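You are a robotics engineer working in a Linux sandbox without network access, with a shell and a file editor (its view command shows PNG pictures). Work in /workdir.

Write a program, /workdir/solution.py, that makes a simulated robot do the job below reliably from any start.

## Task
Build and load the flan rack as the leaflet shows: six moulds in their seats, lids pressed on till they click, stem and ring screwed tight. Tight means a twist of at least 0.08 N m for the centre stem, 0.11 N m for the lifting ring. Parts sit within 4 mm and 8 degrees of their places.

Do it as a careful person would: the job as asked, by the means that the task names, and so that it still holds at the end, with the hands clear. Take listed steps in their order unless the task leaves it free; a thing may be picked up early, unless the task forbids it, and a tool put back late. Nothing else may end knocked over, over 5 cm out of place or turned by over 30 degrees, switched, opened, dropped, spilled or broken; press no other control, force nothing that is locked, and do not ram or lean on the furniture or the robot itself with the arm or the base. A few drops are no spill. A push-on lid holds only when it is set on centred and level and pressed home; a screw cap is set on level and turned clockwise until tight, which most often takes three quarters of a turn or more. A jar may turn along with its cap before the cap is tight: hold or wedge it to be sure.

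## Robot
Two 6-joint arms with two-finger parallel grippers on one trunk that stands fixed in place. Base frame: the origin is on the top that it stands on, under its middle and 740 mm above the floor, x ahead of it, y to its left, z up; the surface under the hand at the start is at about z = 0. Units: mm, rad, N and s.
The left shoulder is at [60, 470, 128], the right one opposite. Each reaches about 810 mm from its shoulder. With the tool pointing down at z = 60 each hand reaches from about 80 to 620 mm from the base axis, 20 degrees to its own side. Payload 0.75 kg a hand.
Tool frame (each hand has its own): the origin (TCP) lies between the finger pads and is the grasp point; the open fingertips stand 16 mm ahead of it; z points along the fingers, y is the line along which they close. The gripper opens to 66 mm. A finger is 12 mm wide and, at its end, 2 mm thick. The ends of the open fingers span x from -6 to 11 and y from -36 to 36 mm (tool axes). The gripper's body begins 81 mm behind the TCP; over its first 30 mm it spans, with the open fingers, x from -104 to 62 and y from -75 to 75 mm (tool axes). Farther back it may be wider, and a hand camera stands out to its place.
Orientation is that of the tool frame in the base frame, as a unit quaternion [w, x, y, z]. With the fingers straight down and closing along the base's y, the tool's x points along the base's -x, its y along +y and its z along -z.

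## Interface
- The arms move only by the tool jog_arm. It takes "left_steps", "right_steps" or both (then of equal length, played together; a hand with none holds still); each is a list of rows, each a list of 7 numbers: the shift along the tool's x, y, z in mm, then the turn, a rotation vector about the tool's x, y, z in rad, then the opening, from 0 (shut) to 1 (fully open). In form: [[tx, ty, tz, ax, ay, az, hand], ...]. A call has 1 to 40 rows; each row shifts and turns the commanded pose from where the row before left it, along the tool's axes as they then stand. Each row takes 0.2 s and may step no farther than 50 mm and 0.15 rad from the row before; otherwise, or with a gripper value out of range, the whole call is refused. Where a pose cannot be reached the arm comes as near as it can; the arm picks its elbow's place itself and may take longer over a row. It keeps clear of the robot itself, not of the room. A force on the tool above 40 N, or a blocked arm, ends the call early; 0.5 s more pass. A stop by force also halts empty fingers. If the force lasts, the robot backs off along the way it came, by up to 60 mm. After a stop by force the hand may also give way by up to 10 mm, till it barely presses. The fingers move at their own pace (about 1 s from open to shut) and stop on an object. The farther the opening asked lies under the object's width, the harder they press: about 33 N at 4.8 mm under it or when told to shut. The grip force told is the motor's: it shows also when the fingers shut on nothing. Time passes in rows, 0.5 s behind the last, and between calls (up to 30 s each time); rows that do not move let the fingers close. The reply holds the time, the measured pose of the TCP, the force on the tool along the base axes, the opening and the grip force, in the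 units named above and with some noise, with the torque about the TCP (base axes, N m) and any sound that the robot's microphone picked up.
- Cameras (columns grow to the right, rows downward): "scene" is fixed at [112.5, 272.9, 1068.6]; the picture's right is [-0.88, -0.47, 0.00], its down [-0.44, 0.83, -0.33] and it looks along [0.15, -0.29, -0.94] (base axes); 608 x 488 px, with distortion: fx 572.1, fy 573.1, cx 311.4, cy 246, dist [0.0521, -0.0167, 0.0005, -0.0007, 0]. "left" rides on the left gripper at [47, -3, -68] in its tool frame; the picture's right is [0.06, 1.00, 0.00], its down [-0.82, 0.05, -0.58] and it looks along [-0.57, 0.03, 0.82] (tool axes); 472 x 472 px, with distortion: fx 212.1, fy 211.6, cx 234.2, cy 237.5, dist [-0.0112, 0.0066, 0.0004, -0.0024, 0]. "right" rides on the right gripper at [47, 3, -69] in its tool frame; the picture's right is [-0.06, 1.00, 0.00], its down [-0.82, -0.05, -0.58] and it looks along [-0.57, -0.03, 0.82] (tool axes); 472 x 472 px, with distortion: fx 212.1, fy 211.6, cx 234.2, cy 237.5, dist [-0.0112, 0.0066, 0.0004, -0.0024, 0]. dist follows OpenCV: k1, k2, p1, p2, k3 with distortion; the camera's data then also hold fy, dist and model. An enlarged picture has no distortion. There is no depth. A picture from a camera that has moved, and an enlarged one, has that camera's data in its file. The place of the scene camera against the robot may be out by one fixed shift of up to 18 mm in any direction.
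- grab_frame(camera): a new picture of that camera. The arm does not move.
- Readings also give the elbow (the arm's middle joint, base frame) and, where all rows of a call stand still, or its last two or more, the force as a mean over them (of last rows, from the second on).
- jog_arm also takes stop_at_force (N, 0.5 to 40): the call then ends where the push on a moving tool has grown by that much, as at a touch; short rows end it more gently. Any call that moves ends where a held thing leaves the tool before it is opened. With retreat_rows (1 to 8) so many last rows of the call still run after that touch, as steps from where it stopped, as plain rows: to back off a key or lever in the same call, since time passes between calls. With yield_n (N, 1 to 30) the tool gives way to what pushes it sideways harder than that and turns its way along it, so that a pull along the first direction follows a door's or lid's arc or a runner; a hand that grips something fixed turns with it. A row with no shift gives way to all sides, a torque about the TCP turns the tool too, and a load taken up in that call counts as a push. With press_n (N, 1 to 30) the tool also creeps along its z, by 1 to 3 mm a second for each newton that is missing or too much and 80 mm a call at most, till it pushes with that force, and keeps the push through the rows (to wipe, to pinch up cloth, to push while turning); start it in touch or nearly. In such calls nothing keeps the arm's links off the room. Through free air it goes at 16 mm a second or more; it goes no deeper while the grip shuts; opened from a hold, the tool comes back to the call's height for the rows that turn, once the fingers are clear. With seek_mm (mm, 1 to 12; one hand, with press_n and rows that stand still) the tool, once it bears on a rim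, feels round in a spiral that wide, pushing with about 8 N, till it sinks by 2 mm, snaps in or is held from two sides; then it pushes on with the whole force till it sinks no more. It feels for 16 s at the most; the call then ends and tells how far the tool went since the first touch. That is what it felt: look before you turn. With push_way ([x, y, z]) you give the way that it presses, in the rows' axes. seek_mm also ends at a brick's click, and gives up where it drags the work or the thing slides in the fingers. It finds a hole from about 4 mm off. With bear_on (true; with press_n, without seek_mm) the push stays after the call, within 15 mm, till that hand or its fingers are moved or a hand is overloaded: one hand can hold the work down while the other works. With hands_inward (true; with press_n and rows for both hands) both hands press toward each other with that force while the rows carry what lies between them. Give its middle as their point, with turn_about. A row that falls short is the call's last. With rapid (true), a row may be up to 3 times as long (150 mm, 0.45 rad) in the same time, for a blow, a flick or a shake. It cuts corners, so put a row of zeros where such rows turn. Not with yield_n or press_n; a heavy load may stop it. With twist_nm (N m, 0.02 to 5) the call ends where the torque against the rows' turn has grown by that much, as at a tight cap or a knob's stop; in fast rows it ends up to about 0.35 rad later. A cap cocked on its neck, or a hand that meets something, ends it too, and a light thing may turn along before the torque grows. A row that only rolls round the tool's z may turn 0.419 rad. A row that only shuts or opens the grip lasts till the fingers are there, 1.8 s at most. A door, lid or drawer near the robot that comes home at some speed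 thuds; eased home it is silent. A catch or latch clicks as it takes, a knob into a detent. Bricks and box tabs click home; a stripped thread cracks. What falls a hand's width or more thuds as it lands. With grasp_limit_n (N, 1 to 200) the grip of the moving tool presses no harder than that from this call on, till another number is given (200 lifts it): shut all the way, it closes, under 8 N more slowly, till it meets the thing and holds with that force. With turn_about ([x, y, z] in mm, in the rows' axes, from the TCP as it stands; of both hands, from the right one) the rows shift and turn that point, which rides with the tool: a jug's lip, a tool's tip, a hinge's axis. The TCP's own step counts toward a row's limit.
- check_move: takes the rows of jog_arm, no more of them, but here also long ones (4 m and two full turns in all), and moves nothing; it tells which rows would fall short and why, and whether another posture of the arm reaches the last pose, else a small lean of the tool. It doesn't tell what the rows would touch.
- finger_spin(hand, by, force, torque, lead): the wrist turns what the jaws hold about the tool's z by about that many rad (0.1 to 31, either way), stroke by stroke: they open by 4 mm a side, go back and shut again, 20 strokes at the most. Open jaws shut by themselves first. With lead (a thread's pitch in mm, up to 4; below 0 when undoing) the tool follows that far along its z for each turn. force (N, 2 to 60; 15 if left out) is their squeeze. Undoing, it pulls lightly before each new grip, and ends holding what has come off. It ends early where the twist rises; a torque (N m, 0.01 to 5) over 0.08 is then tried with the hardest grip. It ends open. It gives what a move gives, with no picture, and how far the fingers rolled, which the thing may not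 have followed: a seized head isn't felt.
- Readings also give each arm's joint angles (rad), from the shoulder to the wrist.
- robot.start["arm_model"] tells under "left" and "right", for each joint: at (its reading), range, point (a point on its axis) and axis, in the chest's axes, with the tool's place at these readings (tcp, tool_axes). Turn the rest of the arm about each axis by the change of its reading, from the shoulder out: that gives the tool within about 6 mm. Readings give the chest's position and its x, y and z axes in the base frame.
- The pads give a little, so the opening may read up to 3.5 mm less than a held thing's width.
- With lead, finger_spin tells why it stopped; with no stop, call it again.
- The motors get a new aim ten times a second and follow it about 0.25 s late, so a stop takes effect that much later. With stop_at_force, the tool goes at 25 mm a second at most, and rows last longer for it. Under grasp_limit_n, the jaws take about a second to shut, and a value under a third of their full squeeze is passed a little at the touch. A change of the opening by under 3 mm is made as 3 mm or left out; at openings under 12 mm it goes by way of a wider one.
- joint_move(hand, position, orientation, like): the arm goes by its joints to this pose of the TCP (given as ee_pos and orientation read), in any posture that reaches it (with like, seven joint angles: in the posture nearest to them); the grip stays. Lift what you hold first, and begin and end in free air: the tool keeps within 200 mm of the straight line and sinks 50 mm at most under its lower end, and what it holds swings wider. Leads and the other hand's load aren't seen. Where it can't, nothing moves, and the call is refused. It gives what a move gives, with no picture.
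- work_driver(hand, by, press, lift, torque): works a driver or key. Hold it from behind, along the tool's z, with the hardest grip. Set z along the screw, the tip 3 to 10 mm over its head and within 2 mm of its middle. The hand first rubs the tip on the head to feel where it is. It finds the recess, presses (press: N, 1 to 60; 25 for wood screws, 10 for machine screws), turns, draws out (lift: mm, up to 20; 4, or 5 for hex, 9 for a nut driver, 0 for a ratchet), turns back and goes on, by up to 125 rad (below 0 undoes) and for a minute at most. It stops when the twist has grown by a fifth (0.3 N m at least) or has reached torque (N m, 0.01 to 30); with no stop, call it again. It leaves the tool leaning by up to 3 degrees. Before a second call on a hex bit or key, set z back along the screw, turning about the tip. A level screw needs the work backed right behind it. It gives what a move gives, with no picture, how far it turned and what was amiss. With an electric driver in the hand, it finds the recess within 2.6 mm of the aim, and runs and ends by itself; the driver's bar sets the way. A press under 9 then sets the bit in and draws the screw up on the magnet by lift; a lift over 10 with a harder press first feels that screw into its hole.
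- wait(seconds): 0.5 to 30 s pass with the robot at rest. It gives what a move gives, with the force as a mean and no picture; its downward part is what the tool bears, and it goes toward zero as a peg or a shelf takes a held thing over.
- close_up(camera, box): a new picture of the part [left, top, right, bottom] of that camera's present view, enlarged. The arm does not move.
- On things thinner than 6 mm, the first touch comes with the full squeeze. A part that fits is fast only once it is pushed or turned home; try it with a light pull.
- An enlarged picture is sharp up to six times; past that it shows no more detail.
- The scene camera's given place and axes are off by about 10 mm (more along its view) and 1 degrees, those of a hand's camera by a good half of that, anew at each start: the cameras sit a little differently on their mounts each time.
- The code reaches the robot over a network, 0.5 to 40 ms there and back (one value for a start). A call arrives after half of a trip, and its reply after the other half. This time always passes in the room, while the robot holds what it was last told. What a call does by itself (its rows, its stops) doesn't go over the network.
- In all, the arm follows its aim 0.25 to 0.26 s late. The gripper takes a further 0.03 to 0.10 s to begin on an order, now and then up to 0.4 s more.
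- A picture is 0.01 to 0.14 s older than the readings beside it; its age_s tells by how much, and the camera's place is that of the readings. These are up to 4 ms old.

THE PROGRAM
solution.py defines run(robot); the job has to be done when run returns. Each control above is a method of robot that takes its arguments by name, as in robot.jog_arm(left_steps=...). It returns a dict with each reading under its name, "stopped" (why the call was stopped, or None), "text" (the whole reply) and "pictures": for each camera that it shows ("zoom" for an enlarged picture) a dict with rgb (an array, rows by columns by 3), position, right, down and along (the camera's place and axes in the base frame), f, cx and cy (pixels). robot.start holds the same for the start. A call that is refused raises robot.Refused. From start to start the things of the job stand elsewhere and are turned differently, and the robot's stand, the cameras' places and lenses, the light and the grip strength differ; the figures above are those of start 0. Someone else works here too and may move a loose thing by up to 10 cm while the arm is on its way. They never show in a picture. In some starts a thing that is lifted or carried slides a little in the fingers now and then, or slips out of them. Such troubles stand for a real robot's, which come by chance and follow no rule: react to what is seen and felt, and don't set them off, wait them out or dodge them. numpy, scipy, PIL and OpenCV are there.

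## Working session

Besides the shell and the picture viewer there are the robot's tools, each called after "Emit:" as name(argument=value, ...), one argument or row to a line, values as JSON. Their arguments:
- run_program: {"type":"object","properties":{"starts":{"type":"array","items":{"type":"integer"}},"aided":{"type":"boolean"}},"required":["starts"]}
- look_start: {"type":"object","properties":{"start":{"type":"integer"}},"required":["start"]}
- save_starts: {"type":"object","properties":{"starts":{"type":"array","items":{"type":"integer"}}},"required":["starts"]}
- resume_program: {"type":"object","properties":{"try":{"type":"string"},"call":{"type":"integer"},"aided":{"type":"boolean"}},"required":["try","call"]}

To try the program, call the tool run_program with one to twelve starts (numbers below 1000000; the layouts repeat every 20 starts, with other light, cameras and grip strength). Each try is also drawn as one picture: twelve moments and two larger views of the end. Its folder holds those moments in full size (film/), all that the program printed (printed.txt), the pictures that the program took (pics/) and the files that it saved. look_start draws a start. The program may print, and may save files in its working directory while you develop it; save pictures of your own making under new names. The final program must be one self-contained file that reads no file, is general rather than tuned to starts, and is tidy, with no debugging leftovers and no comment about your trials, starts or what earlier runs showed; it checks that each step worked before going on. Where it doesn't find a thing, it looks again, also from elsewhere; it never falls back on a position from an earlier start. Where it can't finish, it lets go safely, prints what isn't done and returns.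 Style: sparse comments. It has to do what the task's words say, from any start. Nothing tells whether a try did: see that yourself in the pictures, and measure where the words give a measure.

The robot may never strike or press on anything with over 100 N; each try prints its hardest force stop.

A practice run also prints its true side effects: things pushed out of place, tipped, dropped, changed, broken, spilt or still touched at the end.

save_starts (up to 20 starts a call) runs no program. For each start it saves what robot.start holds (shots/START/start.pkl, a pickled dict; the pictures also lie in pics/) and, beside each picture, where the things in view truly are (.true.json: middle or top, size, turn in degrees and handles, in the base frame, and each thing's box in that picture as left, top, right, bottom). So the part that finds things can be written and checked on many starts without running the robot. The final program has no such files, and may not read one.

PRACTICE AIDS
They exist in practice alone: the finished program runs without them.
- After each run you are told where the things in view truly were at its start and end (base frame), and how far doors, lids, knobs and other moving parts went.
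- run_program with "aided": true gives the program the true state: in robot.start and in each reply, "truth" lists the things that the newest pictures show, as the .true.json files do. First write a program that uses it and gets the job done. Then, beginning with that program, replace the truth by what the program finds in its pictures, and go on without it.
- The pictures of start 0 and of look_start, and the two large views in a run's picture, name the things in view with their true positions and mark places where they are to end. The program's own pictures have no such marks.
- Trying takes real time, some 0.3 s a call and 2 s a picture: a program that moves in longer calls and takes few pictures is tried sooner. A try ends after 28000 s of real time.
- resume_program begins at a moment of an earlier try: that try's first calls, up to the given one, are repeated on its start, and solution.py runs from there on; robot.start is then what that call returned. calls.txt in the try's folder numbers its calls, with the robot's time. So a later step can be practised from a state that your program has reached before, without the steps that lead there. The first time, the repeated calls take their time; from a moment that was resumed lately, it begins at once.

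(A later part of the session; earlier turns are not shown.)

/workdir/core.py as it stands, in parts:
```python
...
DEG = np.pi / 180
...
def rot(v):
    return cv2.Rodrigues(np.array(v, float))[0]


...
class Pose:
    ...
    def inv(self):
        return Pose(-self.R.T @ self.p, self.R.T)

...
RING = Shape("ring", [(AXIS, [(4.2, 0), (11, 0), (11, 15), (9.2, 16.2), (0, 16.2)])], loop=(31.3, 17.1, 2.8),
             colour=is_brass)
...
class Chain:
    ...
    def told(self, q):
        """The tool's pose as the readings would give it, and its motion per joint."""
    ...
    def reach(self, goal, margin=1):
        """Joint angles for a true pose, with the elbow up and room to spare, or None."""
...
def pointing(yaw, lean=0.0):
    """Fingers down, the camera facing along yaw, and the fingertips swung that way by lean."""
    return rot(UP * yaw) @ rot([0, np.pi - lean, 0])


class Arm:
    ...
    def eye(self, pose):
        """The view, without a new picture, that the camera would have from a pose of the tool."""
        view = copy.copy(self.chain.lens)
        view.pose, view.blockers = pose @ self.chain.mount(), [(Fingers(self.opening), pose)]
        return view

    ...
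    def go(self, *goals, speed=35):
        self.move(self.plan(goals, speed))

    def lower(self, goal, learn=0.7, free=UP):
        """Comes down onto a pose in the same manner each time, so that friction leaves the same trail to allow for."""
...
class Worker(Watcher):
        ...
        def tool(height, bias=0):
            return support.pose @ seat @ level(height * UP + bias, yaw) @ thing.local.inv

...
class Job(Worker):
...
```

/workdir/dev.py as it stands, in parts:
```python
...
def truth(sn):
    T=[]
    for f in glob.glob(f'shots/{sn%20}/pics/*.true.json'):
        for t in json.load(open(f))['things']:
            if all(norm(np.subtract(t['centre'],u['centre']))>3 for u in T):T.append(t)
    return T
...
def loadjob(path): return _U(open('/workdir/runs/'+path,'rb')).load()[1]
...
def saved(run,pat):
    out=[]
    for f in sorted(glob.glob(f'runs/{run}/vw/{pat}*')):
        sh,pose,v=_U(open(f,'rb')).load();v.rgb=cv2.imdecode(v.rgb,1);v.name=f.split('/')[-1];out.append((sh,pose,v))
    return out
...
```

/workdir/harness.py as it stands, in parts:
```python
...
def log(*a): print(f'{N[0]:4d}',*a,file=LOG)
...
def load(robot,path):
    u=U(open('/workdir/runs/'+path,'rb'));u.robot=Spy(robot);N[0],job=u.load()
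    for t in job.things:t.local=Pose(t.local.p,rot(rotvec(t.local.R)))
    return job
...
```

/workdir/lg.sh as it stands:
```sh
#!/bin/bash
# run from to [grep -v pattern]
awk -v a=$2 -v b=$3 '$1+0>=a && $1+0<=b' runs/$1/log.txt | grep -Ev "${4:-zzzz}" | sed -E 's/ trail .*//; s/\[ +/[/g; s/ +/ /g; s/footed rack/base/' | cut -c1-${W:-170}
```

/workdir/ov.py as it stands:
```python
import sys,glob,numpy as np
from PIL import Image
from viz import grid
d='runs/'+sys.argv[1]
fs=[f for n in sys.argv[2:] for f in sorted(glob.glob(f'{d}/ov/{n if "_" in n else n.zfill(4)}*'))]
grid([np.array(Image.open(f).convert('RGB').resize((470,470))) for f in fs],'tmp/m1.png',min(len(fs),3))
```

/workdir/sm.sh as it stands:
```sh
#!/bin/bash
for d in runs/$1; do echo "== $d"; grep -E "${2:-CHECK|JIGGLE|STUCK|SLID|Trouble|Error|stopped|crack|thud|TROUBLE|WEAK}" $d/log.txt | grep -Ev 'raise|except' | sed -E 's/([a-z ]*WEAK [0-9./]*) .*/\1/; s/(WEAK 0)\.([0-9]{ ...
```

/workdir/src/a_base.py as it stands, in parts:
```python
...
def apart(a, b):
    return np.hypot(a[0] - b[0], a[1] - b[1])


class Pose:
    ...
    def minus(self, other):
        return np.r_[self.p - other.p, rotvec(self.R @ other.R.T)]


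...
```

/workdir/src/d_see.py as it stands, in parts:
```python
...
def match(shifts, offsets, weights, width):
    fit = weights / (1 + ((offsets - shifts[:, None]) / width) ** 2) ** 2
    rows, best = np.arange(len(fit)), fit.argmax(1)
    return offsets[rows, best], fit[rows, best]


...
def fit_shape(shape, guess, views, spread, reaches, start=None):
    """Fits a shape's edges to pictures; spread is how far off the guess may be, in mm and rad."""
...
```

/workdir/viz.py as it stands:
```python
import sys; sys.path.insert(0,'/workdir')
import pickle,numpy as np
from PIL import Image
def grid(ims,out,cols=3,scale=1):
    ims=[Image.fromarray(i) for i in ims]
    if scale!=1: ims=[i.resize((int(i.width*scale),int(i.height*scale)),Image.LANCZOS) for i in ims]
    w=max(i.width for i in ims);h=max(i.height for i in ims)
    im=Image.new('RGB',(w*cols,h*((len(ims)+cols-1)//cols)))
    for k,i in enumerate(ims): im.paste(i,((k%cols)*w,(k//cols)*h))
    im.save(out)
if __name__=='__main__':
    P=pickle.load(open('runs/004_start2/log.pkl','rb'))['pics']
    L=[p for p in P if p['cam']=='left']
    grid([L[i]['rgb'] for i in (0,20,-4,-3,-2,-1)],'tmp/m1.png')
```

```bash
cd /workdir; for f in runs/0{1,2}*/log.txt; do grep -H -B6 "left the tool" $f | grep -v INJECT | grep -E "> jog_arm.*left the tool|refit|held" | tail -2 | cut -c1-190 | sed 's/runs\///; s/\/log.txt//' ; done | grep -B1 "left the tool" | grep -v '^--'; echo; grep -c SLID runs/02[4-7]*/log.txt | tr '\n' ' ' | sed 's/runs\///g; s/\/log.txt//g'
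```

```text
024_start18: 551   > jog_arm {} [374.4, -46.7, 62.2] [-1.2, -1.9, -0.4] [-0.01, -0.02, -0.01] 0.0 stopped in row 6 (right hand): the held thing left the tool; the commanded pose
024_start18: 551 TROUBLE Trouble('the right arm was stopped: stopped in row 6 (right hand): the held thing left the tool; the commanded pose is now the measured one')
026_start10: 227   > jog_arm {} [326.4, 375.1, 86.5] [1.1, 0.2, -0.2] [0.01, 0.1, -0.08] 0.0 stopped in row 5 (left hand): the held thing left the tool; the commanded pose is no
026_start10: 227 TROUBLE Trouble('the left arm was stopped: stopped in row 5 (left hand): the held thing left the tool; the commanded pose is now the measured one')
027_start117- 200 held mould   0.64/409 pad [3.3 0.2 9.8] axis [-12.7   0.2] moved [0.6 0.1 0.3] [ 0.2 -0.1 -0.2] open 49.6
027_start6: 746   > jog_arm {} [370.4, 412.8, 82.4] [-3.3, 0.3, 0.1] [0.0, -0.05, -0.03] 0.0 stopped in row 5 (left hand): the held thing left the tool; the commanded pose is no
027_start6: 746 TROUBLE Trouble('the left arm was stopped: stopped in row 5 (left hand): the held thing left the tool; the commanded pose is now the measured one')
027_start9: 231   > jog_arm {} [377.3, 331.8, 85.2] [-0.6, -0.6, -2.4] [0.05, -0.03, 0.05] 26.7 stopped in row 6 (left hand): the held thing left the tool; the commanded pose is
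027_start9: 231 TROUBLE Trouble('the left arm was stopped: stopped in row 6 (left hand): the held thing left the tool; the commanded pose is now the measured one')

024_start0:1 024_start1:2 024_start10:10 024_start13:6 024_start18:6 024_start7:10 025_start1:0 026_start1:12 026_start10:0 026_start13:3 026_start18:10 026_start5:9 026_start7:1 027_start111:0 027_start112:3 027_start114:3 027_start115:3 027_start116:1 027_start117:0 027_start2:3 027_start3:2 027_start4:2 027_start6:4 027_start8:2 027_start9:1 
```

```bash
cd /workdir; ./sm.sh 027_start4 'CHECK|STUCK|SLID|TROUBLE|thud|seated|find|JIGGLE' | cut -c1-4500
```

```text
== runs/027_start4
 35 find mould [229.7 378.5 9.2] 1 0.4 397; 35 find mould [211.2 453.0 8.9] 1 0.4 208; 35 find mould [418.9 379.7 8.4] 1 0.4 406; 35 find mould [324.5 379.3 8.6] 0 0.4 710; 37 find mould [324.6 466.4 9.1] 1 0.4 475; 39 find mould [551.1 247.9 8.2] 2 0.4 219; 41 find mould [419.3 467.9 5.8] 2 0.3 381; 43 find pillar [414.2 292.0 9.0] 0 0.4 182; 43 find pillar [234.6 290.6 5.1] 1 0.4 165; 45 find pillar [552.9 232.4 -0.1] 0 0.4 76; 83 find upper rack [369.8 -41.4 6.5] 0 0.5 1169; 83 find lid [472.7 -395.9 3.1] 10 0.4 205; 85 find lid [247.5 -252.2 6.8] 3 0.3 312; 87 find lid [330.2 -380.2 6.5] 0 0.3 354; 89 find lid [246.4 -344.4 6.5] 1 0.3 232; 91 find lid [436.9 -260.3 0.2] 1 0.3 238; 93 find lid [343.5 -256.6 3.9] 7 0.2 297; 95 find stem [454.9 -181.1 -0.7] 2 0.3 238; 97 find sleeve [443.2 -324.8 6.6] 0 0.4 94; 97 find ring [228.6 -156.0 19.4] 99 0.2 268; 100 <prepare>136; 120 <centre>165;stem [-0.3 -0.1 -1.4] 0.5; 202 <stem>335;mould [-0.8 -0.3 -0.3] 0.3;mould [-0.4 0.2 0.2] 0.1;mould [0.3 -0.8 -0.1] 0.5; 271 <moulds>456;lid [-1.2 2.0 0.6] 0.7;lid [-0.8 0.8 0.3] 0.4;lid [0.4 -1.2 0.4] 0.4; 353 <lids>577;pillar [0.2 0.6 0.4] 0.3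;pillar [-0.4 -0.4 0.8] 0.1; 402 TROUBLE Trouble('the pillar is not where it was'); 420 find pillar [554.0 232.6 -0.9] 1 0.3 71; 426 TROUBLE Trouble('the pillar is not where it was'); 444 find pillar [113.3 -5.1 1.3] 2 0.4 65; 452 held pillar SLID 0.4/119 pad [8.6 0.2 -7.5] axis [0.4 0.2] moved [6.3 -0.1 -16.9] [0.2 -0.5 0.7] open 12.6;pillar [0.5 -0.3 -0.4] 0.2; 471 <pillars>761; 491 STUCK upper rack [-2.1 -1.1 58.1]; 501 STUCK upper rack [0.8 0.3 58.1]; 513 STUCK upper rack [-0.9 0.3 58.0]; 523 STUCK upper rack [0.8 -0.7 58.3]; 532 STUCK upper rack [-0.4 0.7 58.0];upper rack [0.3 -1.2 -1.4] 2.9; 553 <upper>882;sleeve [0.0 -0.2 1.1] 1.9; 583 <sleeve>928; 606 STUCK ring [1.5 -0.1 6.9]; 615 STUCK ring [-1.0 -0.2 6.6]; 626 STUCK ring [-0.3 1.0 6.2]; 637 STUCK ring [0.5 -1.0 6.5]; 648 STUCK ring [0.9 0.4 6.5]; 657 STUCK ring [-0.2 -2.6 6.4]; 666 STUCK ring [0.4 1.8 7.1]; 677 STUCK ring [-0.8 1.0 6.5]; 687 STUCK ring [2.1 -0.6 5.3]; 690 held ring SLID 0.5/158 pad [1.2 0.7 11.9] axis [-55.7 -1.3] moved [-0.6 0.1 0.6] [0.1 -5.0 0.6] open 21.1;ring [0.0 0.0 0.0] 1.7e-06; 708 TROUBLE Trouble('the ring is not in its place'); 715 TROUBLE Trouble('the ring is not where it was'); 736 find ring [211.9 0.9 102.2] 92 0.2 146; 738 find ring [211.9 0.9 102.2] 92 0.2 146; 755 find ring [197.0 -26.3 101.9] 91 0.2 301;ring [1.2 0.0 1.8] 0.4; 891 <ring>1380; 902 TROUBLE Trouble('the fingers missed the mould'); 917 TROUBLE Trouble('the fingers missed the mould'); 932 TROUBLE Trouble('the fingers missed the mould'); 947 TROUBLE Trouble('the fingers missed the mould'); 962 TROUBLE Trouble('the fingers missed the mould'); 977 TROUBLE Trouble('the fingers missed the mould'); 992 TROUBLE Trouble('the fingers missed the mould');
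```

```bash
cd /workdir; W=150 ./lg.sh 027_start4 20 48 'travel' ; ls runs/027_start4/pics | head -40 | tr '\n' ' '; python3 - <<'E'
import json,glob
from dev import *
for t in truth(4): print(t['name'],t['centre'])
E
```

```text
 23 calib [263.4 147.9 0.0] 10 10 [0.0 0.1 0.1 -0.8 0.2 2.0 0.1 0.2 0.1 -0.0 -0.1 0.9 5.7 2.0 -9.3 -0.6 -0.2 -0.2]
 35 find mould [229.7 378.5 9.2] 1 0.47 397
 35 find mould [211.2 453.0 8.9] 1 0.46 208
 35 find mould [418.9 379.7 8.4] 1 0.42 406
 35 find mould [324.5 379.3 8.6] 0 0.42 710
 37 refit mould 0.56/431 [323.5 379.6 9.7] t0.1 y-0 moved [-1.0 0.4 1.1] [-0.1 -0.1 -0.0]
 37 find mould [324.6 466.4 9.1] 1 0.41 475
 39 refit mould 0.56/429 [322.9 467.9 9.9] t0.2 y0 moved [-1.8 1.5 0.8] [0.7 1.2 -0.0]
 39 find mould [551.1 247.9 8.2] 2 0.4 219
 41 refit mould WEAK 0.23/439 [543.5 239.6 1.8] t36.1 y-3 moved [-7.5 -8.3 -6.4] [-14.1 33.6 -3.6]
 41 find mould [419.3 467.9 5.8] 2 0.38 381
 43 refit mould 0.69/444 [417.3 468.1 9.1] t0.3 y-0 moved [-2.0 0.2 3.3] [2.1 -1.2 -0.1]
 43 find pillar [414.2 292.0 9.0] 0 0.44 182
 43 find pillar [234.6 290.6 5.1] 1 0.42 165
 45 refit pillar 0.65/173 [234.9 291.5 8.7] t0.1 y-0 moved [0.3 0.9 3.7] [-0.5 -0.4 -0.0]
 45 find pillar [552.9 232.4 -0.1] 0 0.41 76
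 47 refit pillar 0.38/171 [546.9 236.3 -0.7] t1.8 y0 moved [-6.0 4.0 -0.6] [-1.3 0.6 0.2]
 47 survey left 
000_left.json 000_left.png 000_right.json 000_right.png 000_scene.json 000_scene.png 003_left.json 003_left.png 006_left.json 006_left.png 008_left.json 008_left.png 011_left.json 011_left.png 013_left.json 013_left.png 016_left.json 016_left.png 018_left.json 018_left.png 021_left.json 021_left.png 023_left.json 023_left.png 026_left.json 026_left.png 028_left.json 028_left.png 031_zoom.json 031_zoom.png 032_zoom.json 032_zoom.png 034_zoom.json 034_zoom.png 035_zoom.json 035_zoom.png 037_zoom.json 037_zoom.png 038_zoom.json 038_zoom.png footed flan rack [263.0, 147.0, 15.0]
pillar [235.0, 290.0, 47.0]
pillar [325.0, 290.0, 47.0]
pillar [415.0, 290.0, 47.0]
upper flan rack [374.0, -40.0, 20.0]
flan mould [212.0, 451.0, 28.0]
flan mould [230.0, 377.0, 28.0]
flan mould [325.0, 465.0, 28.0]
flan mould [325.0, 377.0, 28.0]
flan mould [420.0, 465.0, 28.0]
flan mould [420.0, 377.0, 28.0]
stem sleeve [447.0, -324.0, 25.0]
mould lid [253.0, -256.0, 19.0]
mould lid [250.0, -346.0, 19.0]
mould lid [347.0, -258.0, 19.0]
mould lid [338.0, -381.0, 19.0]
```

```bash
cd /workdir; python3 - <<'E'
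from viz import grid
import numpy as np,glob
from PIL import Image
d='runs/027_start4/'
fs=sorted(glob.glob(d+'pics/03[1-8]_zoom.png'))[:4]+glob.glob(d+'ov/0047*')+glob.glob(d+'ov/0444*')+glob.glob(d+'ov/044[5-9]*')[:1]
print(fs)
grid([np.array(Image.open(f).convert('RGB').resize((470,470))) for f in fs[:6]],'tmp/m1.png',3)
E
```

```text
['runs/027_start4/pics/031_zoom.png', 'runs/027_start4/pics/032_zoom.png', 'runs/027_start4/pics/034_zoom.png', 'runs/027_start4/pics/035_zoom.png', 'runs/027_start4/ov/0047_fit_pillar.jpg', 'runs/027_start4/ov/0446_fit_pillar.jpg']
```

View /workdir/tmp/m1.png

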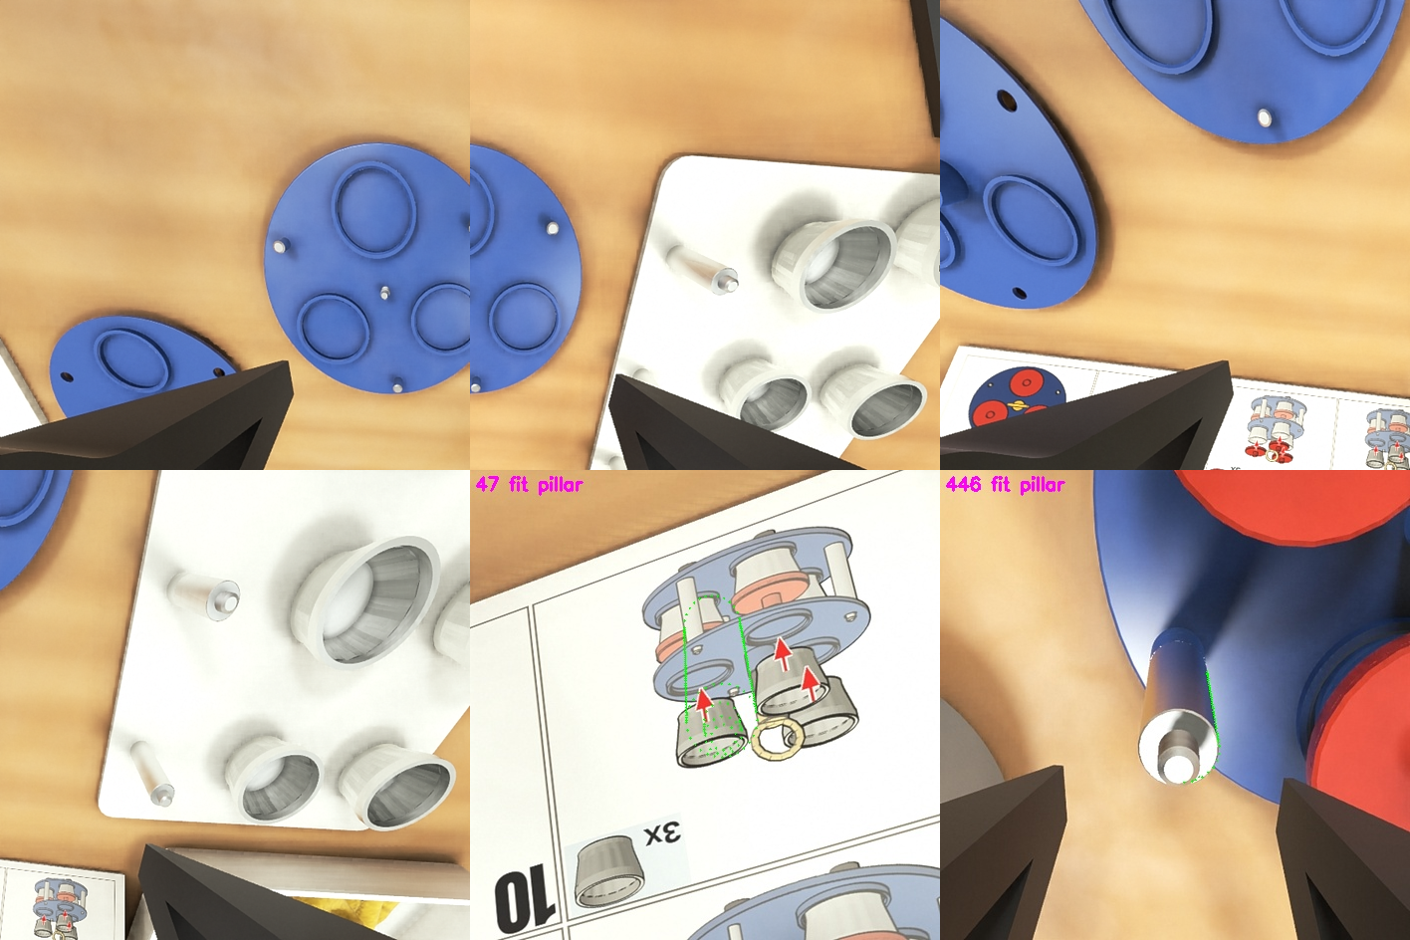

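```bash
cd /workdir; cat > tmp/findstat.py <<'E'
from dev import *
import re,sys,collections
R=collections.defaultdict(list)
NM={'mould':'flan mould','pillar':'pillar','lid':'mould lid','stem':'stem','sleeve':'sleeve','ring':'ring','upper rack':'upper'}
for d in sorted(glob.glob('runs/%s_*'%sys.argv[1])):
    L=[l for l in open(d+'/log.txt') if ' travel ' not in l]
    end=[i for i,l in enumerate(L) if 'CHECKPOINT prepare' in l][0]
    fin=[(m.group(1),np.array(m.group(2).split(),float)) for l in L[:end] for m in [re.match(r'      (\D+) \[(.*?)\]',l)] if m]
    for i,l in enumerate(L[:end]):
        m=re.match(r' *\d+ find (\D+) \[(.*?)\] (\d+) ([\d.]+) (\d+)',l)
        if not m: continue
        p=np.array(m.group(2).split(),float);n=re.search(r'refit \D+? +(?:WEAK )?([\d.]+)/(\d+) \[(.*?)\].*moved \[(.*?)\]',L[i+1])
        ok=any(s==m.group(1) and apart(p,q)<12 for s,q in fin)
        R[m.group(1),ok].append(f"{m.group(4)}"+(f">{n.group(1)}" if n else '')+('' if ok else f'@{p[0]:.0f},{p[1]:.0f}'))
for k in sorted(R): print(k,' '.join(sorted(R[k],key=lambda s:s.split('>')[-1] if '>' in s else 'z'+s)).replace('0.','.'))
E
python3 -m tmp.findstat 027
```

```text
('lid', True) .37>.41 .34>.41 .41>.44 .39>.44 .39>.45 .4>.45 .37>.46 .36>.48 .39>.49 .31>.50 .37>.51 .39>.51 .4>.54 .38>.54 .39>.54 .28>.56 .36>.57 .35>.58 .35>.58 .32>.59 .37>.59 .37>.62 .38>.63 .37>.63 .42>.64 .34>.64 .32>.64 .36>.65 .3>.67 .43 .43 .43 .43 .44 .44 .44 .45 .45 .45 .45 .45 .45 .45 .45 .45 .45 .46 .46 .46 .46 .46 .46 .47 .47 .47 .47 .48 .48 .49 .49 .49 .49 .5 .5 .5 .5 .51 .53 .53 .53 .53 .54
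('mould', False) .4>.23@551,248
('mould', True) .34>.44 .37>.46 .4>.49 .4>.51 .4>.52 .4>.52 .4>.53 .38>.54 .36>.56 .35>.56 .42>.56 .41>.56 .41>.57 .37>.57 .37>.57 .41>.58 .38>.59 .32>.59 .42>.61 .41>.62 .41>.62 .29>.63 .39>.64 .38>.69 .42 .42 .43 .43 .43 .43 .43 .43 .43 .44 .44 .44 .45 .45 .45 .46 .46 .46 .47 .47 .47 .47 .48 .48 .48 .48 .48 .48 .49 .49 .49 .49 .49 .5 .5 .5 .51 .51 .51 .51 .52 .52 .52 .53 .53 .54 .55 .56
('pillar', True) .41>.38 .38>.41 .42>.48 .42>.53 .4>.53 .35>.56 .4>.61 .4>.61 .4>.62 .42>.65 .42 .43 .44 .44 .44 .44 .45 .45 .46 .46 .47 .47 .49 .49 .49 .49 .49 .5 .5 .51 .51 .51 .51 .52 .53 .53
('ring', True) .29>.29 .32>.29 .32>.30 .32>.37 .22>.37 .37>.41 .31>.41 .33>.42 .38>.42 .29>.44 .31>.51 .39>.52 .4>.53 .35>.58 .47
('sleeve', True) .34>.49 .33>.50 .4>.64 .42>.71 .42 .44 .44 .45 .46 .46 .5 .53
('stem', True) .29>.46 .39>.53 .37>.54 .33>.56 .36>.57 .36>.57 .3>.59 .35>.64 .45 .47 .48 .57
('upper rack', True) .4>.55 .45 .46 .49 .5 .52 .52 .52 .52 .53 .58 .62
```

```bash
cd /workdir; python3 - <<'E'
from viz import grid
import numpy as np,glob
from PIL import Image
d='runs/027_start9/film/'
fs=[d+'07_736s.png',d+'08_859s.png']
print(Image.open(fs[0]).size)
grid([np.array(Image.open(f).convert('RGB')) for f in fs],'tmp/m1.png',2)
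from dev import *
j=loadjob('027_start9/sv_237.pkl');c=j.left.chain
print(c.points,c.axes,c.home,c.limits,c.tool.p)
E
grep -h "leant\|robot's body" runs/0*/log.txt | wc -l; grep -l "leant\|robot's body" runs/0*/log.txt; grep "robot's body" runs/027_start9/log.txt | head -2 | cut -c1-600
```

```text
(640, 400)
[[ 60.  470.2  79.9]
 [ 60.  470.2 127.9]
 [175.1 310.6 362.1]
 [290.2 150.8 397. ]
 [347.8  70.9 414.5]
 [346.3  72.6 309.8]] [[ 0.    0.   -1.  ]
 [ 0.81  0.58  0.  ]
 [ 0.81  0.58  0.  ]
 [-0.58  0.8  -0.17]
 [ 0.81  0.58 -0.  ]
 [ 0.01 -0.02  1.  ]] [0.95 0.5  0.89 0.   1.77 0.94] [[-3.05  3.05]
 [-1.82  1.22]
 [ 0.03  3.11]
 [-3.05  3.05]
 [-1.83  2.2 ]
 [-3.05  3.05]] [345.   74.1 214.8]
341
runs/021_start5/log.txt
runs/027_start4/log.txt
runs/027_start9/log.txt
 314   > jog_arm {} [188.2, -20.3, 70.9] [3.8, -2.5, 1.2] [0.11, 0.03, 0.0] 49.8 left hand out of reach, approached as far as the arm can: row 6 (row 6: the arm would meet the robot's body; short by 3.0 mm and 0.0 rad) | the left forearm leant on something, up to 10 N
 626   > jog_arm {} [187.9, -25.0, 89.4] [1.8, -9.6, 2.0] [0.09, 0.02, 0.03] 49.8 left hand out of reach, approached as far as the arm can: row 5 (row 5: the arm would meet the robot's body; short by 4.0 mm and 0.0 rad) | the left forearm leant on something, up to 11 N
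```

View /workdir/tmp/m1.png

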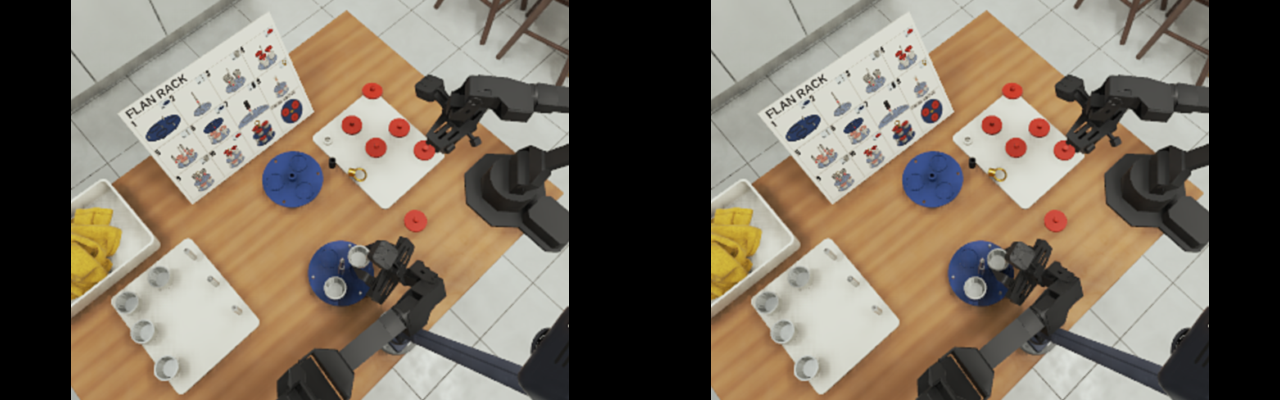

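```bash
cd /workdir; grep -h "leant" runs/021_start5/log.txt runs/027_start4/log.txt | cut -c1-200 | head -8; cat > tmp/pole.py <<'E'
from dev import *
def joints(ch,q):
    R,p=np.eye(3),np.zeros(3);pts=[]
    for i in range(6):
        a,pt=R@ch.axes[i],R@ch.points[i]+p;pts.append(pt)
        t=rot(a*(q[i]-ch.home[i]));R,p=t@R,t@(p-pt)+pt
    return np.array(pts)
def gap(ch,q):
    P=joints(ch,q);s=np.linspace(0,1,20)[:,None]
    return np.hypot(*(P[2]+s*(P[4]-P[2]))[:,:2].T).min(),P[4],P[2]
j=loadjob('027_start9/sv_237.pkl')
for p in ([185.1,-42.8,94.6],[185,-42,82]):
  for t in (51.4,):
    for y in (16,):
        q=j.left.chain.reach(Pose(p,pointing(y*DEG,t*DEG)));print(q,gap(j.left.chain,q))
for d in sorted(glob.glob('runs/027_*')):
    D=pickle.load(open(d+'/d.pkl','rb'));j=loadjob(d[5:]+'/ck_prepare.pkl')
    g=[(gap(getattr(j,s).chain,q)[0],i,s) for i,(s,a,q,f,t) in enumerate(D)]
    m=min(g);print(d,m,gap(getattr(j,m[2]).chain,D[m[1]][2])[1], 'lowest wrist',min(gap(getattr(j,s).chain,q)[1][2] for s,a,q,f,t in D).round(),'elbow',min(gap(getattr(j,s).chain,q)[2][2] for s,a,q,f,t in D).round())
E
python3 -m tmp.pole
```

```text
 263   > jog_arm {} [139.5, -135.7, 119.0] [1.4, 5.2, 1.1] [-0.11, 0.01, -0.07] 34.0 the right wrist leant on something, up to 13 N
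[ 1.62  0.83  0.95 -0.79  1.76  1.9 ] (np.float64(39.226467595933066), array([ 35.1 , -84.17, 222.54]), array([ 48.32, 208.74, 286.23]))
[ 1.62  0.84  0.98 -0.79  1.74  1.92] (np.float64(39.08626751977764), array([ 35.  , -83.37, 209.96]), array([ 48.18, 207.19, 283.64]))
runs/027_start111 (np.float64(76.33143828009682), 23, 'right') [ 78.94  73.84 367.44] lowest wrist 235.0 elbow 287.0
runs/027_start112 (np.float64(61.0803575233086), 24, 'right') [ 61.16  64.18 368.25] lowest wrist 179.0 elbow 254.0
runs/027_start114 (np.float64(70.95782131230791), 549, 'left') [ 72.04 -46.26 317.87] lowest wrist 186.0 elbow 250.0
runs/027_start115 (np.float64(121.83586895486253), 25, 'right') [130.83  59.6  351.65] lowest wrist 218.0 elbow 277.0
runs/027_start116 (np.float64(127.75203500678877), 40, 'right') [  59.62 -112.99  407.97] lowest wrist 236.0 elbow 276.0
runs/027_start117 (np.float64(59.912143980268), 23, 'right') [ 59.83  64.62 366.65] lowest wrist 233.0 elbow 311.0
runs/027_start2 (np.float64(109.49972648525623), 431, 'right') [ 47.21 -98.8  252.07] lowest wrist 180.0 elbow 275.0
runs/027_start3 (np.float64(129.66507485360736), 3, 'left') [142.31 -74.38 368.58] lowest wrist 194.0 elbow 285.0
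runs/027_start4 (np.float64(82.66140037137042), 29, 'right') [ 86.85  84.53 358.35] lowest wrist 189.0 elbow 279.0
runs/027_start6 (np.float64(127.90229930476677), 259, 'right') [135.03  39.39 303.92] lowest wrist 176.0 elbow 284.0
runs/027_start8 (np.float64(90.4823900538204), 23, 'right') [ 95.41  72.8  364.15] lowest wrist 188.0 elbow 263.0
runs/027_start9 (np.float64(142.35645643670426), 25, 'right') [154.61  55.63 366.42] lowest wrist 234.0 elbow 314.0
```

```bash
cd /workdir; W=170 ./lg.sh 027_start4 892 903 ; echo; W=170 ./lg.sh 027_start4 700 760 'stands|travel|lower|sink' | cut -c1-150; echo; ./sm.sh 027_start112 'INJECT|TROUBLE|find|SLID' | cut -c900-3500
```

```text
 892 travel right [240.0 -340.0 215.0] t180.0 y0 miss [3.4 0.5 -0.9] room 30 t=1386
 893 travel left [210.8 452.9 98.2] t166.8 y116 miss [-0.3 -6.4 -1.3] room 23 t=1392
 894 refit mould 0.61/437 [210.8 451.8 9.9] t0.4 y0 moved [-0.4 -1.2 0.9] [-0.3 0.7 -0.0]
 895 lower left [211.0 451.9 78.2] miss [-3.8 -3.9 2.8] [-1.5 -1.0 0.6]
 896 refit mould 0.61/434 [210.7 452.0 9.9] t0.4 y0 moved [-0.2 0.2 0.1] [0.0 -0.0 0.0]
 897 > jog_arm {} [212.3, 452.1, 72.7] [2.4, 0.1, 1.6] [0.01, 0.07, -0.03] 65.6 left hand out of reach, approached as far as the arm can: row 4 (row 4: the arm would meet
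 897 lower left [210.8 452.1 54.2] miss [0.5 3.0 18.7] [-0.3 0.0 -0.0]
 898 > jog_arm {} [209.1, 453.1, 73.1] [1.2, -1.6, -1.4] [-0.08, -0.14, 0.04] 65.6 left hand out of reach, approached as far as the arm can: row 1 (row 1: the arm would m
 898 lower left [210.8 452.1 54.2] miss [-2.7 4.0 19.2] [0.1 0.9 0.1]
 899 > jog_arm {} [205.7, 454.9, 84.9] [-0.6, 1.6, 1.5] [0.01, 0.07, -0.06] 65.6 left hand out of reach, approached as far as the arm can: row 5 (row 5: the arm would mee
 899 lower left [210.8 452.1 54.2] miss [-6.0 5.8 31.0] [0.5 1.7 -0.3]
 900 lower left [210.8 452.1 54.2] miss [-6.2 4.9 35.3] [0.9 1.6 -0.6]
 902 TROUBLE Trouble('the fingers missed the mould')

 705 lift right [17.1 -7.3 23.6] miss [5.3 -1.5 -2.7]
 706 refit upper rack WEAK 0.28/427 [189.5 7.5 83.2] t0.0 y69 moved [-4.1 4.0 -1.3] [-0.0 -0.0 1.5]
 706 refit ring WEAK 0.05/87 [189.4 7.7 140.6] t0.1 y-112 moved [-0.1 0.2 -4.6] [-0.1 -0.1 0.0]
 708 refit ring WEAK 0.03/172 [189.6 7.5 145.1] t0.1 y-113 moved [0.1 0.0 -0.0] [0.1 -0.1 -0.7]
 708 seated ring [0.0 0.0 0.0] 1.7075472925031877e-06
 708 TROUBLE Trouble('the ring is not in its place')
 711 lift right [0.0 0.0 0.0] miss [-1.4 -0.1 -12.1]
 713 refit upper rack WEAK 0.30/726 [186.6 3.2 83.7] t0.0 y64 moved [-2.9 -4.3 -0.8] [-0.0 -0.0 -5.0]
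 715 refit ring WEAK 0.04/157 [191.4 4.9 145.2] t1.7 y-111 moved [1.9 -2.6 0.0] [-0.7 -1.5 1.0]
 715 TROUBLE Trouble('the ring is not where it was')
 718 lift right [0.0 0.0 35.1] miss [-0.0 -0.9 -7.9]
 720 refit upper rack 0.44/744 [184.3 2.5 83.4] t0.1 y61 moved [-2.3 -0.7 -1.1] [-0.0 -0.1 -2.7]
 736 find ring [211.9 0.9 102.2] 92 0.21 146
 738 refit ring WEAK 0.25/190 [218.6 6.0 106.0] t105.5 y22 moved [6.6 5.1 3.8] [14.8 1.1 -6.6]
 738 find ring [211.9 0.9 102.2] 92 0.21 146
 740 refit ring WEAK 0.23/191 [216.5 5.1 106.1] t103.5 y28 moved [4.5 4.2 3.9] [13.9 -1.0 -3.3]
 755 find ring [197.0 -26.3 101.9] 91 0.24 301
 757 refit ring 0.35/184 [198.8 -26.4 100.4] t92.0 y106 moved [1.7 -0.1 -1.5] [6.5 2.1 -0.4]
 757 survey right 
 759 refit ring 0.40/184 [199.0 -25.5 98.8] t91.5 y114 moved [0.2 0.9 -1.5] [8.1 0.7 -0.3]


eft arm was stopped: INJECTED: the held thing left the tool'); 224 find mould [180.6 271.0 9.3] 0 0.4 359; 235 INJECT [180.9, 258.0, 100.5] row 0 13; 235 TROUBLE Trouble('the left arm was stopped: INJECTED: the held thing left the tool'); 253 find mould [177.2 266.8 9.4] 0 0.4 369; 404 held lid SLID 0.5/184 pad [0.6 -0.2 10.8] axis [-15.0 2.0] moved [0.7 -0.6 -0.5] [-0.3 2.7 -9.2] open 12.6; 426 TROUBLE Trouble('the pillar slipped'); 444 find pillar [229.7 240.7 8.6] 0 0.4 170; 578 held upper rack SLID 0.6/569 pad [1.5 -0.2 9.0] axis [0.2 -0.3] moved [-0.6 0.1 -0.2] [-0.3 0.4 -5.5] open 20.6; 634 INJECT [507.8, -211.3, 55.1] row 0 40; 634 TROUBLE Trouble('the right arm was stopped: INJECTED: the held thing left the tool'); 655 find sleeve [516.1 -214.3 17.2] 92 0.2 87; 657 find sleeve [168.8 -499.3 13.4] 87 0.1 71; 659 find sleeve [516.1 -214.3 17.2] 92 0.2 87; 707 held ring SLID 0.4/123 pad [2.9 -0.7 8.9] axis [-51.3 -0.4] moved [-0.5 -0.6 -0.3] [4.9 1.6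 2.9] open 20.6; 708 INJECT [220.7, -89.8, 186.9] row 21 31; 708 TROUBLE Trouble('the right arm was stopped: INJECTED: the held thing left the tool'); 729 find ring [234.8 -178.4 17.8] 102 0.3 389; 731 find ring [234.8 -178.4 17.8] 102 0.3 389; 748 find ring [234.8 -178.1 17.5] 102 0.3 558; 750 find ring [234.8 -178.1 17.5] 102 0.3 558; 767 find ring [235.1 -178.7 17.0] 102 0.2 645; 769 find ring [235.1 -178.7 17.0] 102 0.2 645; 771 TROUBLE Trouble('not to be found: ring'); 792 find ring [234.9 -177.9 17.0] 100 0.3 387; 794 find ring [234.9 -177.9 17.0] 100 0.3 387; 811 find ring [234.9 -178.0 16.6] 102 0.2 550; 813 find ring [234.9 -178.0 16.6] 102 0.2 550; 830 find ring [234.8 -178.0 17.3] 102 0.2 640; 832 find ring [234.8 -178.0 17.3] 102 0.2 640; 834 TROUBLE Trouble('not to be found: ring'); 855 find ring [234.8 -177.8 17.1] 102 0.3 383; 857 find ring [234.8 -177.8 17.1] 102 0.3 383; 874 find ring [234.8 -177.8 17.0] 102 0.2 551; 876 find ring [234.8 -177.8 17.0] 102 0.2 551; 893 find ring [234.9 -177.8 16.8] 102 0.2 645; 895 find ring [234.9 -177.8 16.8] 102 0.2 645; 897 TROUBLE Trouble('not to be found: ring'); 918 find ring [235.4 -177.8 15.7] 100 0.3 393; 920 find ring [235.4 -177.8 15.7] 100 0.3 393; 937 find ring [234.8 -177.6 18.4] 102 0.2 559; 939 find ring [234.8 -177.6 18.4] 102 0.2 559; 956 find ring [236.3 -177.9 16.3] 95 0.2 660; 958 find ring [236.3 -177.9 16.3] 95 0.2 660; 960 TROUBLE Trouble('not to be found: ring'); 981 find ring [234.8 -178.0 16.8] 102 0.3 384; 983 find ring [234.8 -178.0 16.8] 102 0.3 384;1000 find ring [234.9 -178.6 16.9] 101 0.2 543;1002 find ring [234.9 -178.6 16
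```

```bash
cd /workdir; grep "robot's body\|would me" runs/027_start4/log.txt | head -1 | cut -c1-400; grep -A1 "find ring" runs/027_start112/log.txt | grep refit | head -3;  grep "refit ring" runs/027_start112/log.txt | head -12 | cut -c1-130; python3 ov.py 027_start112 0731_fit 0733_fit 0750_fit 0769_fit 0771_fit 0703_fit 0701_fit
```

```text
 897   > jog_arm {} [212.3, 452.1, 72.7] [2.4, 0.1, 1.6] [0.01, 0.07, -0.03] 65.6 left hand out of reach, approached as far as the arm can: row 4 (row 4: the arm would meet the robot's body; short by 5.0 mm and 0.0 rad)
  89 refit ring  0.42/193 [ 181.1 -178.2   13.6] t90.4 y3 moved [0.1 1.5 0.5] [ 1.9 -0.1  1.0]
 700 refit ring  0.44/184 [ 181.4 -179.1   12.9] t89.1 y4 moved [ 0.3 -0.9 -0.8] [-1.2 -1.4 -0.5]
 702 refit ring  0.45/184 [ 181.9 -178.9   12.6] t88.9 y7 moved [ 0.5  0.2 -0.2] [-0.0 -2.7  0.0]
 731 refit ring WEAK 0.29/218 [ 234.6 -178.0   17.3] t102.9 y112 moved [-0.2  0.3 -0.4] [-2.2 -0.1  0.6]
 733 refit ring WEAK 0.28/218 [ 234.6 -177.8   17.8] t102.9 y112 moved [-0.2  0.6  0.1] [-2.3 -0.2  0.6]
 750 refit ring WEAK 0.26/217 [ 234.6 -178.0   17.7] t103.0 y112 moved [-0.2  0.1  0.2] [-2.4  0.2  1.1]
 752 refit ring WEAK 0.28/218 [ 234.7 -178.0   17.4] t102.9 y112 moved [-0.0  0.1 -0.1] [-2.4  0.1  1.0]
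 769 refit ring WEAK 0.29/218 [ 234.9 -177.8   17.3] t102.8 y113 moved [-0.2  0.9  0.3] [11.0  5.1 -2.1]
 771 refit ring WEAK 0.28/218 [ 234.7 -178.0   17.6] t102.8 y111 moved [-0.5  0.7  0.6] [ 9.7  4.6 -1.7]
 794 refit ring WEAK 0.28/218 [ 234.6 -178.3   18.2] t102.9 y111 moved [-0.4 -0.4  1.2] [ 8.2  5.5 -1.7]
 796 refit ring WEAK 0.28/218 [ 234.7 -177.9   18.1] t102.8 y111 moved [-0.2  0.0  1.1] [ 8.0  5.4 -1.6]
 813 refit ring WEAK 0.27/218 [ 234.8 -177.9   17.6] t102.8 y112 moved [-0.1  0.1  0.9] [ 3.9  2.2 -1.2]
```

View /workdir/tmp/m1.png

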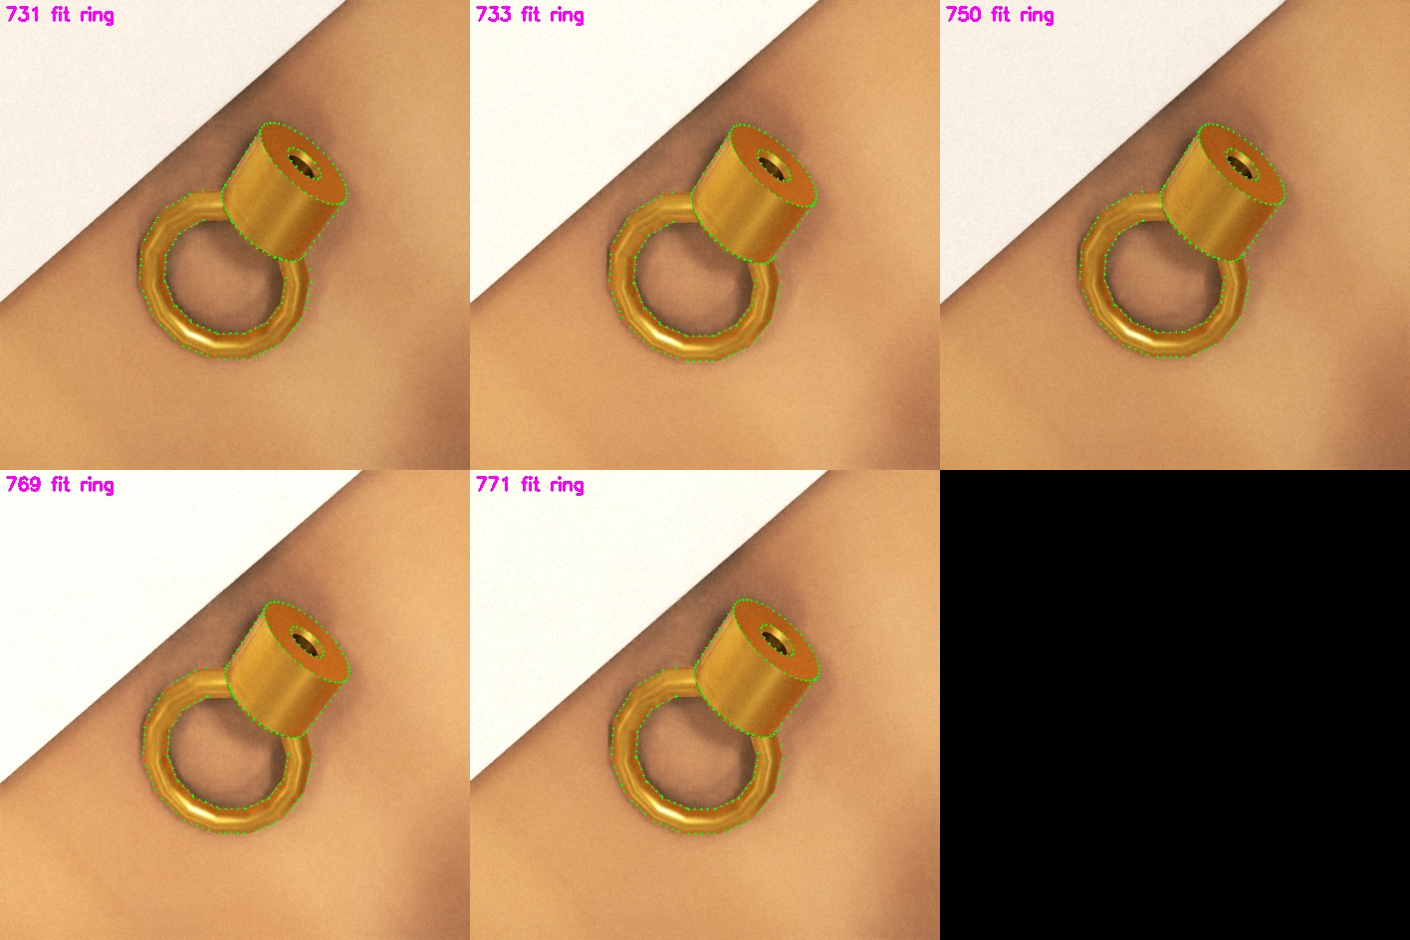

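```bash
cd /workdir; cat > tmp/ringgate.py <<'E'
from dev import *
import os
gates={'old':is_brass,'g.5':lambda c:(c[...,2]<.5*c[...,1])&(c[...,1]>.5*c[...,0]),'g.5b.55':lambda c:(c[...,2]<.55*c[...,1])&(c[...,1]>.5*c[...,0]),'none':None}
for d in sorted(glob.glob('runs/02[67]_*')):
    S=saved(d[5:],'*fit_ring')
    S=[s for s in S if s[1].tilt>1]
    if not S: continue
    out=[]
    for sh,pose,v in S[:2]+S[-1:]:
        r=[]
        for k,g in gates.items():
            RING.colour=g;r.append(fit_shape(RING,pose,[v],[3,3,3,.1,.1,.1],(12,6,3,2)).score)
        out.append(np.round(r,2))
    print(d[5:],*out)
E
python3 -m tmp.ringgate
cat > solution.py <<'E'
import sys; sys.path.insert(0,'/workdir')
from harness import *
@guarded
def run(robot):
    job=Job(robot);arm=job.left;ch=arm.chain;out=[]
    arm.go(Pose([260,400,200],pointing(0)))
    def test(goal,tag):
        q=ch.reach(goal,margin=0)
        if q is None: return '-'
        a=ch.told(arm.aim)[0];poses=[a,ch.told((arm.aim+q)/2)[0],ch.told(q)[0]]
        rows=[[*map(float,(x.inv@y).minus(Pose())),1.0] for x,y in zip(poses,poses[1:])]
        r=robot.check_move(left_steps=rows);out.append((tag,goal,q,r['text']))
        return 'B' if 'body' in r['text'] else 'x' if 'short' in r['text'] and 'row' in r['text'] and 'no row' not in r['text'].lower() else '.'
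    for x,y in ((170,450),(190,450),(210,450),(230,450),(170,370),(200,370)):
        for lean in (13,40):
            log(x,y,lean,''.join(test(Pose([x,y,50],pointing(yaw*DEG,lean*DEG)),(x,y,lean,yaw)) for yaw in range(0,360,20)))
    for x,y in ((100,0),(130,0),(160,0),(190,0),(190,-40),(230,-40)):
        for lean in (13,50):
            log(x,y,lean,''.join(test(Pose([x,y,70],pointing(yaw*DEG,lean*DEG)),(x,y,lean,yaw)) for yaw in range(0,360,20)))
    pickle.dump(out,open('cm.pkl','wb'));log(out[0][3]);log(out[5][3])
E
```

```text
026_start1 [0.21 0.21 0.22 0.24] [0.44 0.46 0.47 0.47] [0.42 0.44 0.45 0.46]
026_start10 [0.49 0.49 0.52 0.66] [0.49 0.49 0.52 0.66]
026_start13 [0.35 0.6  0.62 0.64] [0.33 0.49 0.55 0.56] [0.4  0.52 0.58 0.62]
026_start18 [0.48 0.59 0.64 0.67] [0.48 0.52 0.58 0.64] [0.46 0.48 0.52 0.59]
026_start5 [0.47 0.55 0.57 0.61] [0.39 0.46 0.52 0.62] [0.4  0.46 0.5  0.57]
026_start7 [0.45 0.5  0.52 0.55] [0.36 0.41 0.5  0.54] [0.34 0.38 0.48 0.53]
027_start111 [0.41 0.46 0.48 0.5 ] [0.41 0.46 0.48 0.5 ]
027_start112 [0.41 0.57 0.59 0.6 ] [0.44 0.59 0.59 0.61] [0.27 0.53 0.55 0.56]
027_start114 [0.42 0.49 0.53 0.54] [0.39 0.46 0.53 0.54] [0.41 0.45 0.51 0.54]
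027_start115 [0.51 0.52 0.57 0.37] [0.51 0.52 0.57 0.37]
027_start116 [0.19 0.19 0.22 0.23] [0.18 0.29 0.3  0.69] [0.28 0.35 0.38 0.43]
027_start117 [0.55 0.55 0.58 0.63] [0.55 0.55 0.58 0.63]
027_start2 [0.5  0.6  0.61 0.62] [0.4  0.44 0.45 0.47] [0.45 0.47 0.49 0.51]
027_start3 [0.28 0.28 0.3  0.37] [0.42 0.45 0.49 0.59] [0.41 0.43 0.47 0.57]
027_start4 [0.24 0.26 0.28 0.31] [0.44 0.56 0.63 0.63] [0.4  0.4  0.47 0.63]
027_start6 [0.14 0.19 0.19 0.18] [0.4  0.51 0.57 0.62] [0.37 0.47 0.54 0.6 ]
027_start8 [0.44 0.44 0.48 0.66] [0.48 0.48 0.5  0.67] [0.48 0.48 0.5  0.67]
027_start9 [0.52 0.57 0.58 0.61] [0.52 0.57 0.58 0.61]
```

Emit:
run_program(
  starts=[4],
)

```text
start 4: the program ran to its end; ended at 14 s after 369 calls; force stops 0; side effects: none; picture: runs/028_start4/film.png
truly, at the start (base frame, mm): footed flan rack middle [263.0, 147.0, 15.0], turned -82.0 degrees; pillar middle [235.0, 290.0, 47.0], turned -90.0 degrees; pillar middle [325.0, 290.0, 47.0], turned -90.0 degrees; pillar middle [415.0, 290.0, 47.0], turned -90.0 degrees; upper flan rack middle [374.0, -40.0, 20.0], turned -85.0 degrees; flan mould middle [212.0, 451.0, 28.0], turned 175.0 degrees; flan mould middle [230.0, 377.0, 28.0], turned -90.0 degrees; flan mould middle [325.0, 465.0, 28.0], turned -90.0 degrees; flan mould middle [325.0, 377.0, 28.0], turned -90.0 degrees; flan mould middle [420.0, 465.0, 28.0], turned -90.0 degrees; flan mould middle [420.0, 377.0, 28.0], turned -90.0 degrees; stem sleeve middle [447.0, -324.0, 25.0], turned -130.0 degrees; mould lid middle [253.0, -256.0, 19.0], turned -91.0 degrees; mould lid middle [250.0, -346.0, 19.0], turned -91.0 degrees; mould lid middle [347.0, -258.0, 19.0], turned -91.0 degrees; mould lid middle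 [338.0, -381.0, 19.0], turned 25.0 degrees
truly, at the end (base frame, mm): footed flan rack middle [263.0, 147.0, 15.0], turned -82.0 degrees; pillar middle [235.0, 290.0, 47.0], turned -90.0 degrees; pillar middle [325.0, 290.0, 47.0], turned -90.0 degrees; pillar middle [415.0, 290.0, 47.0], turned -90.0 degrees; upper flan rack middle [374.0, -40.0, 20.0], turned -85.0 degrees; flan mould middle [212.0, 451.0, 28.0], turned 175.0 degrees; flan mould middle [230.0, 377.0, 28.0], turned -90.0 degrees; flan mould middle [325.0, 465.0, 28.0], turned -90.0 degrees; flan mould middle [325.0, 377.0, 28.0], turned -90.0 degrees; flan mould middle [420.0, 465.0, 28.0], turned -90.0 degrees; flan mould middle [420.0, 377.0, 28.0], turned -90.0 degrees; stem sleeve middle [447.0, -324.0, 25.0], turned -130.0 degrees; mould lid middle [253.0, -256.0, 19.0], turned -91.0 degrees; mould lid middle [250.0, -346.0, 19.0], turned -91.0 degrees; mould lid middle [347.0, -258.0, 19.0], turned -91.0 degrees; mould lid middle [338.0, -381.0, 19.0], turned 25.0 degrees
```

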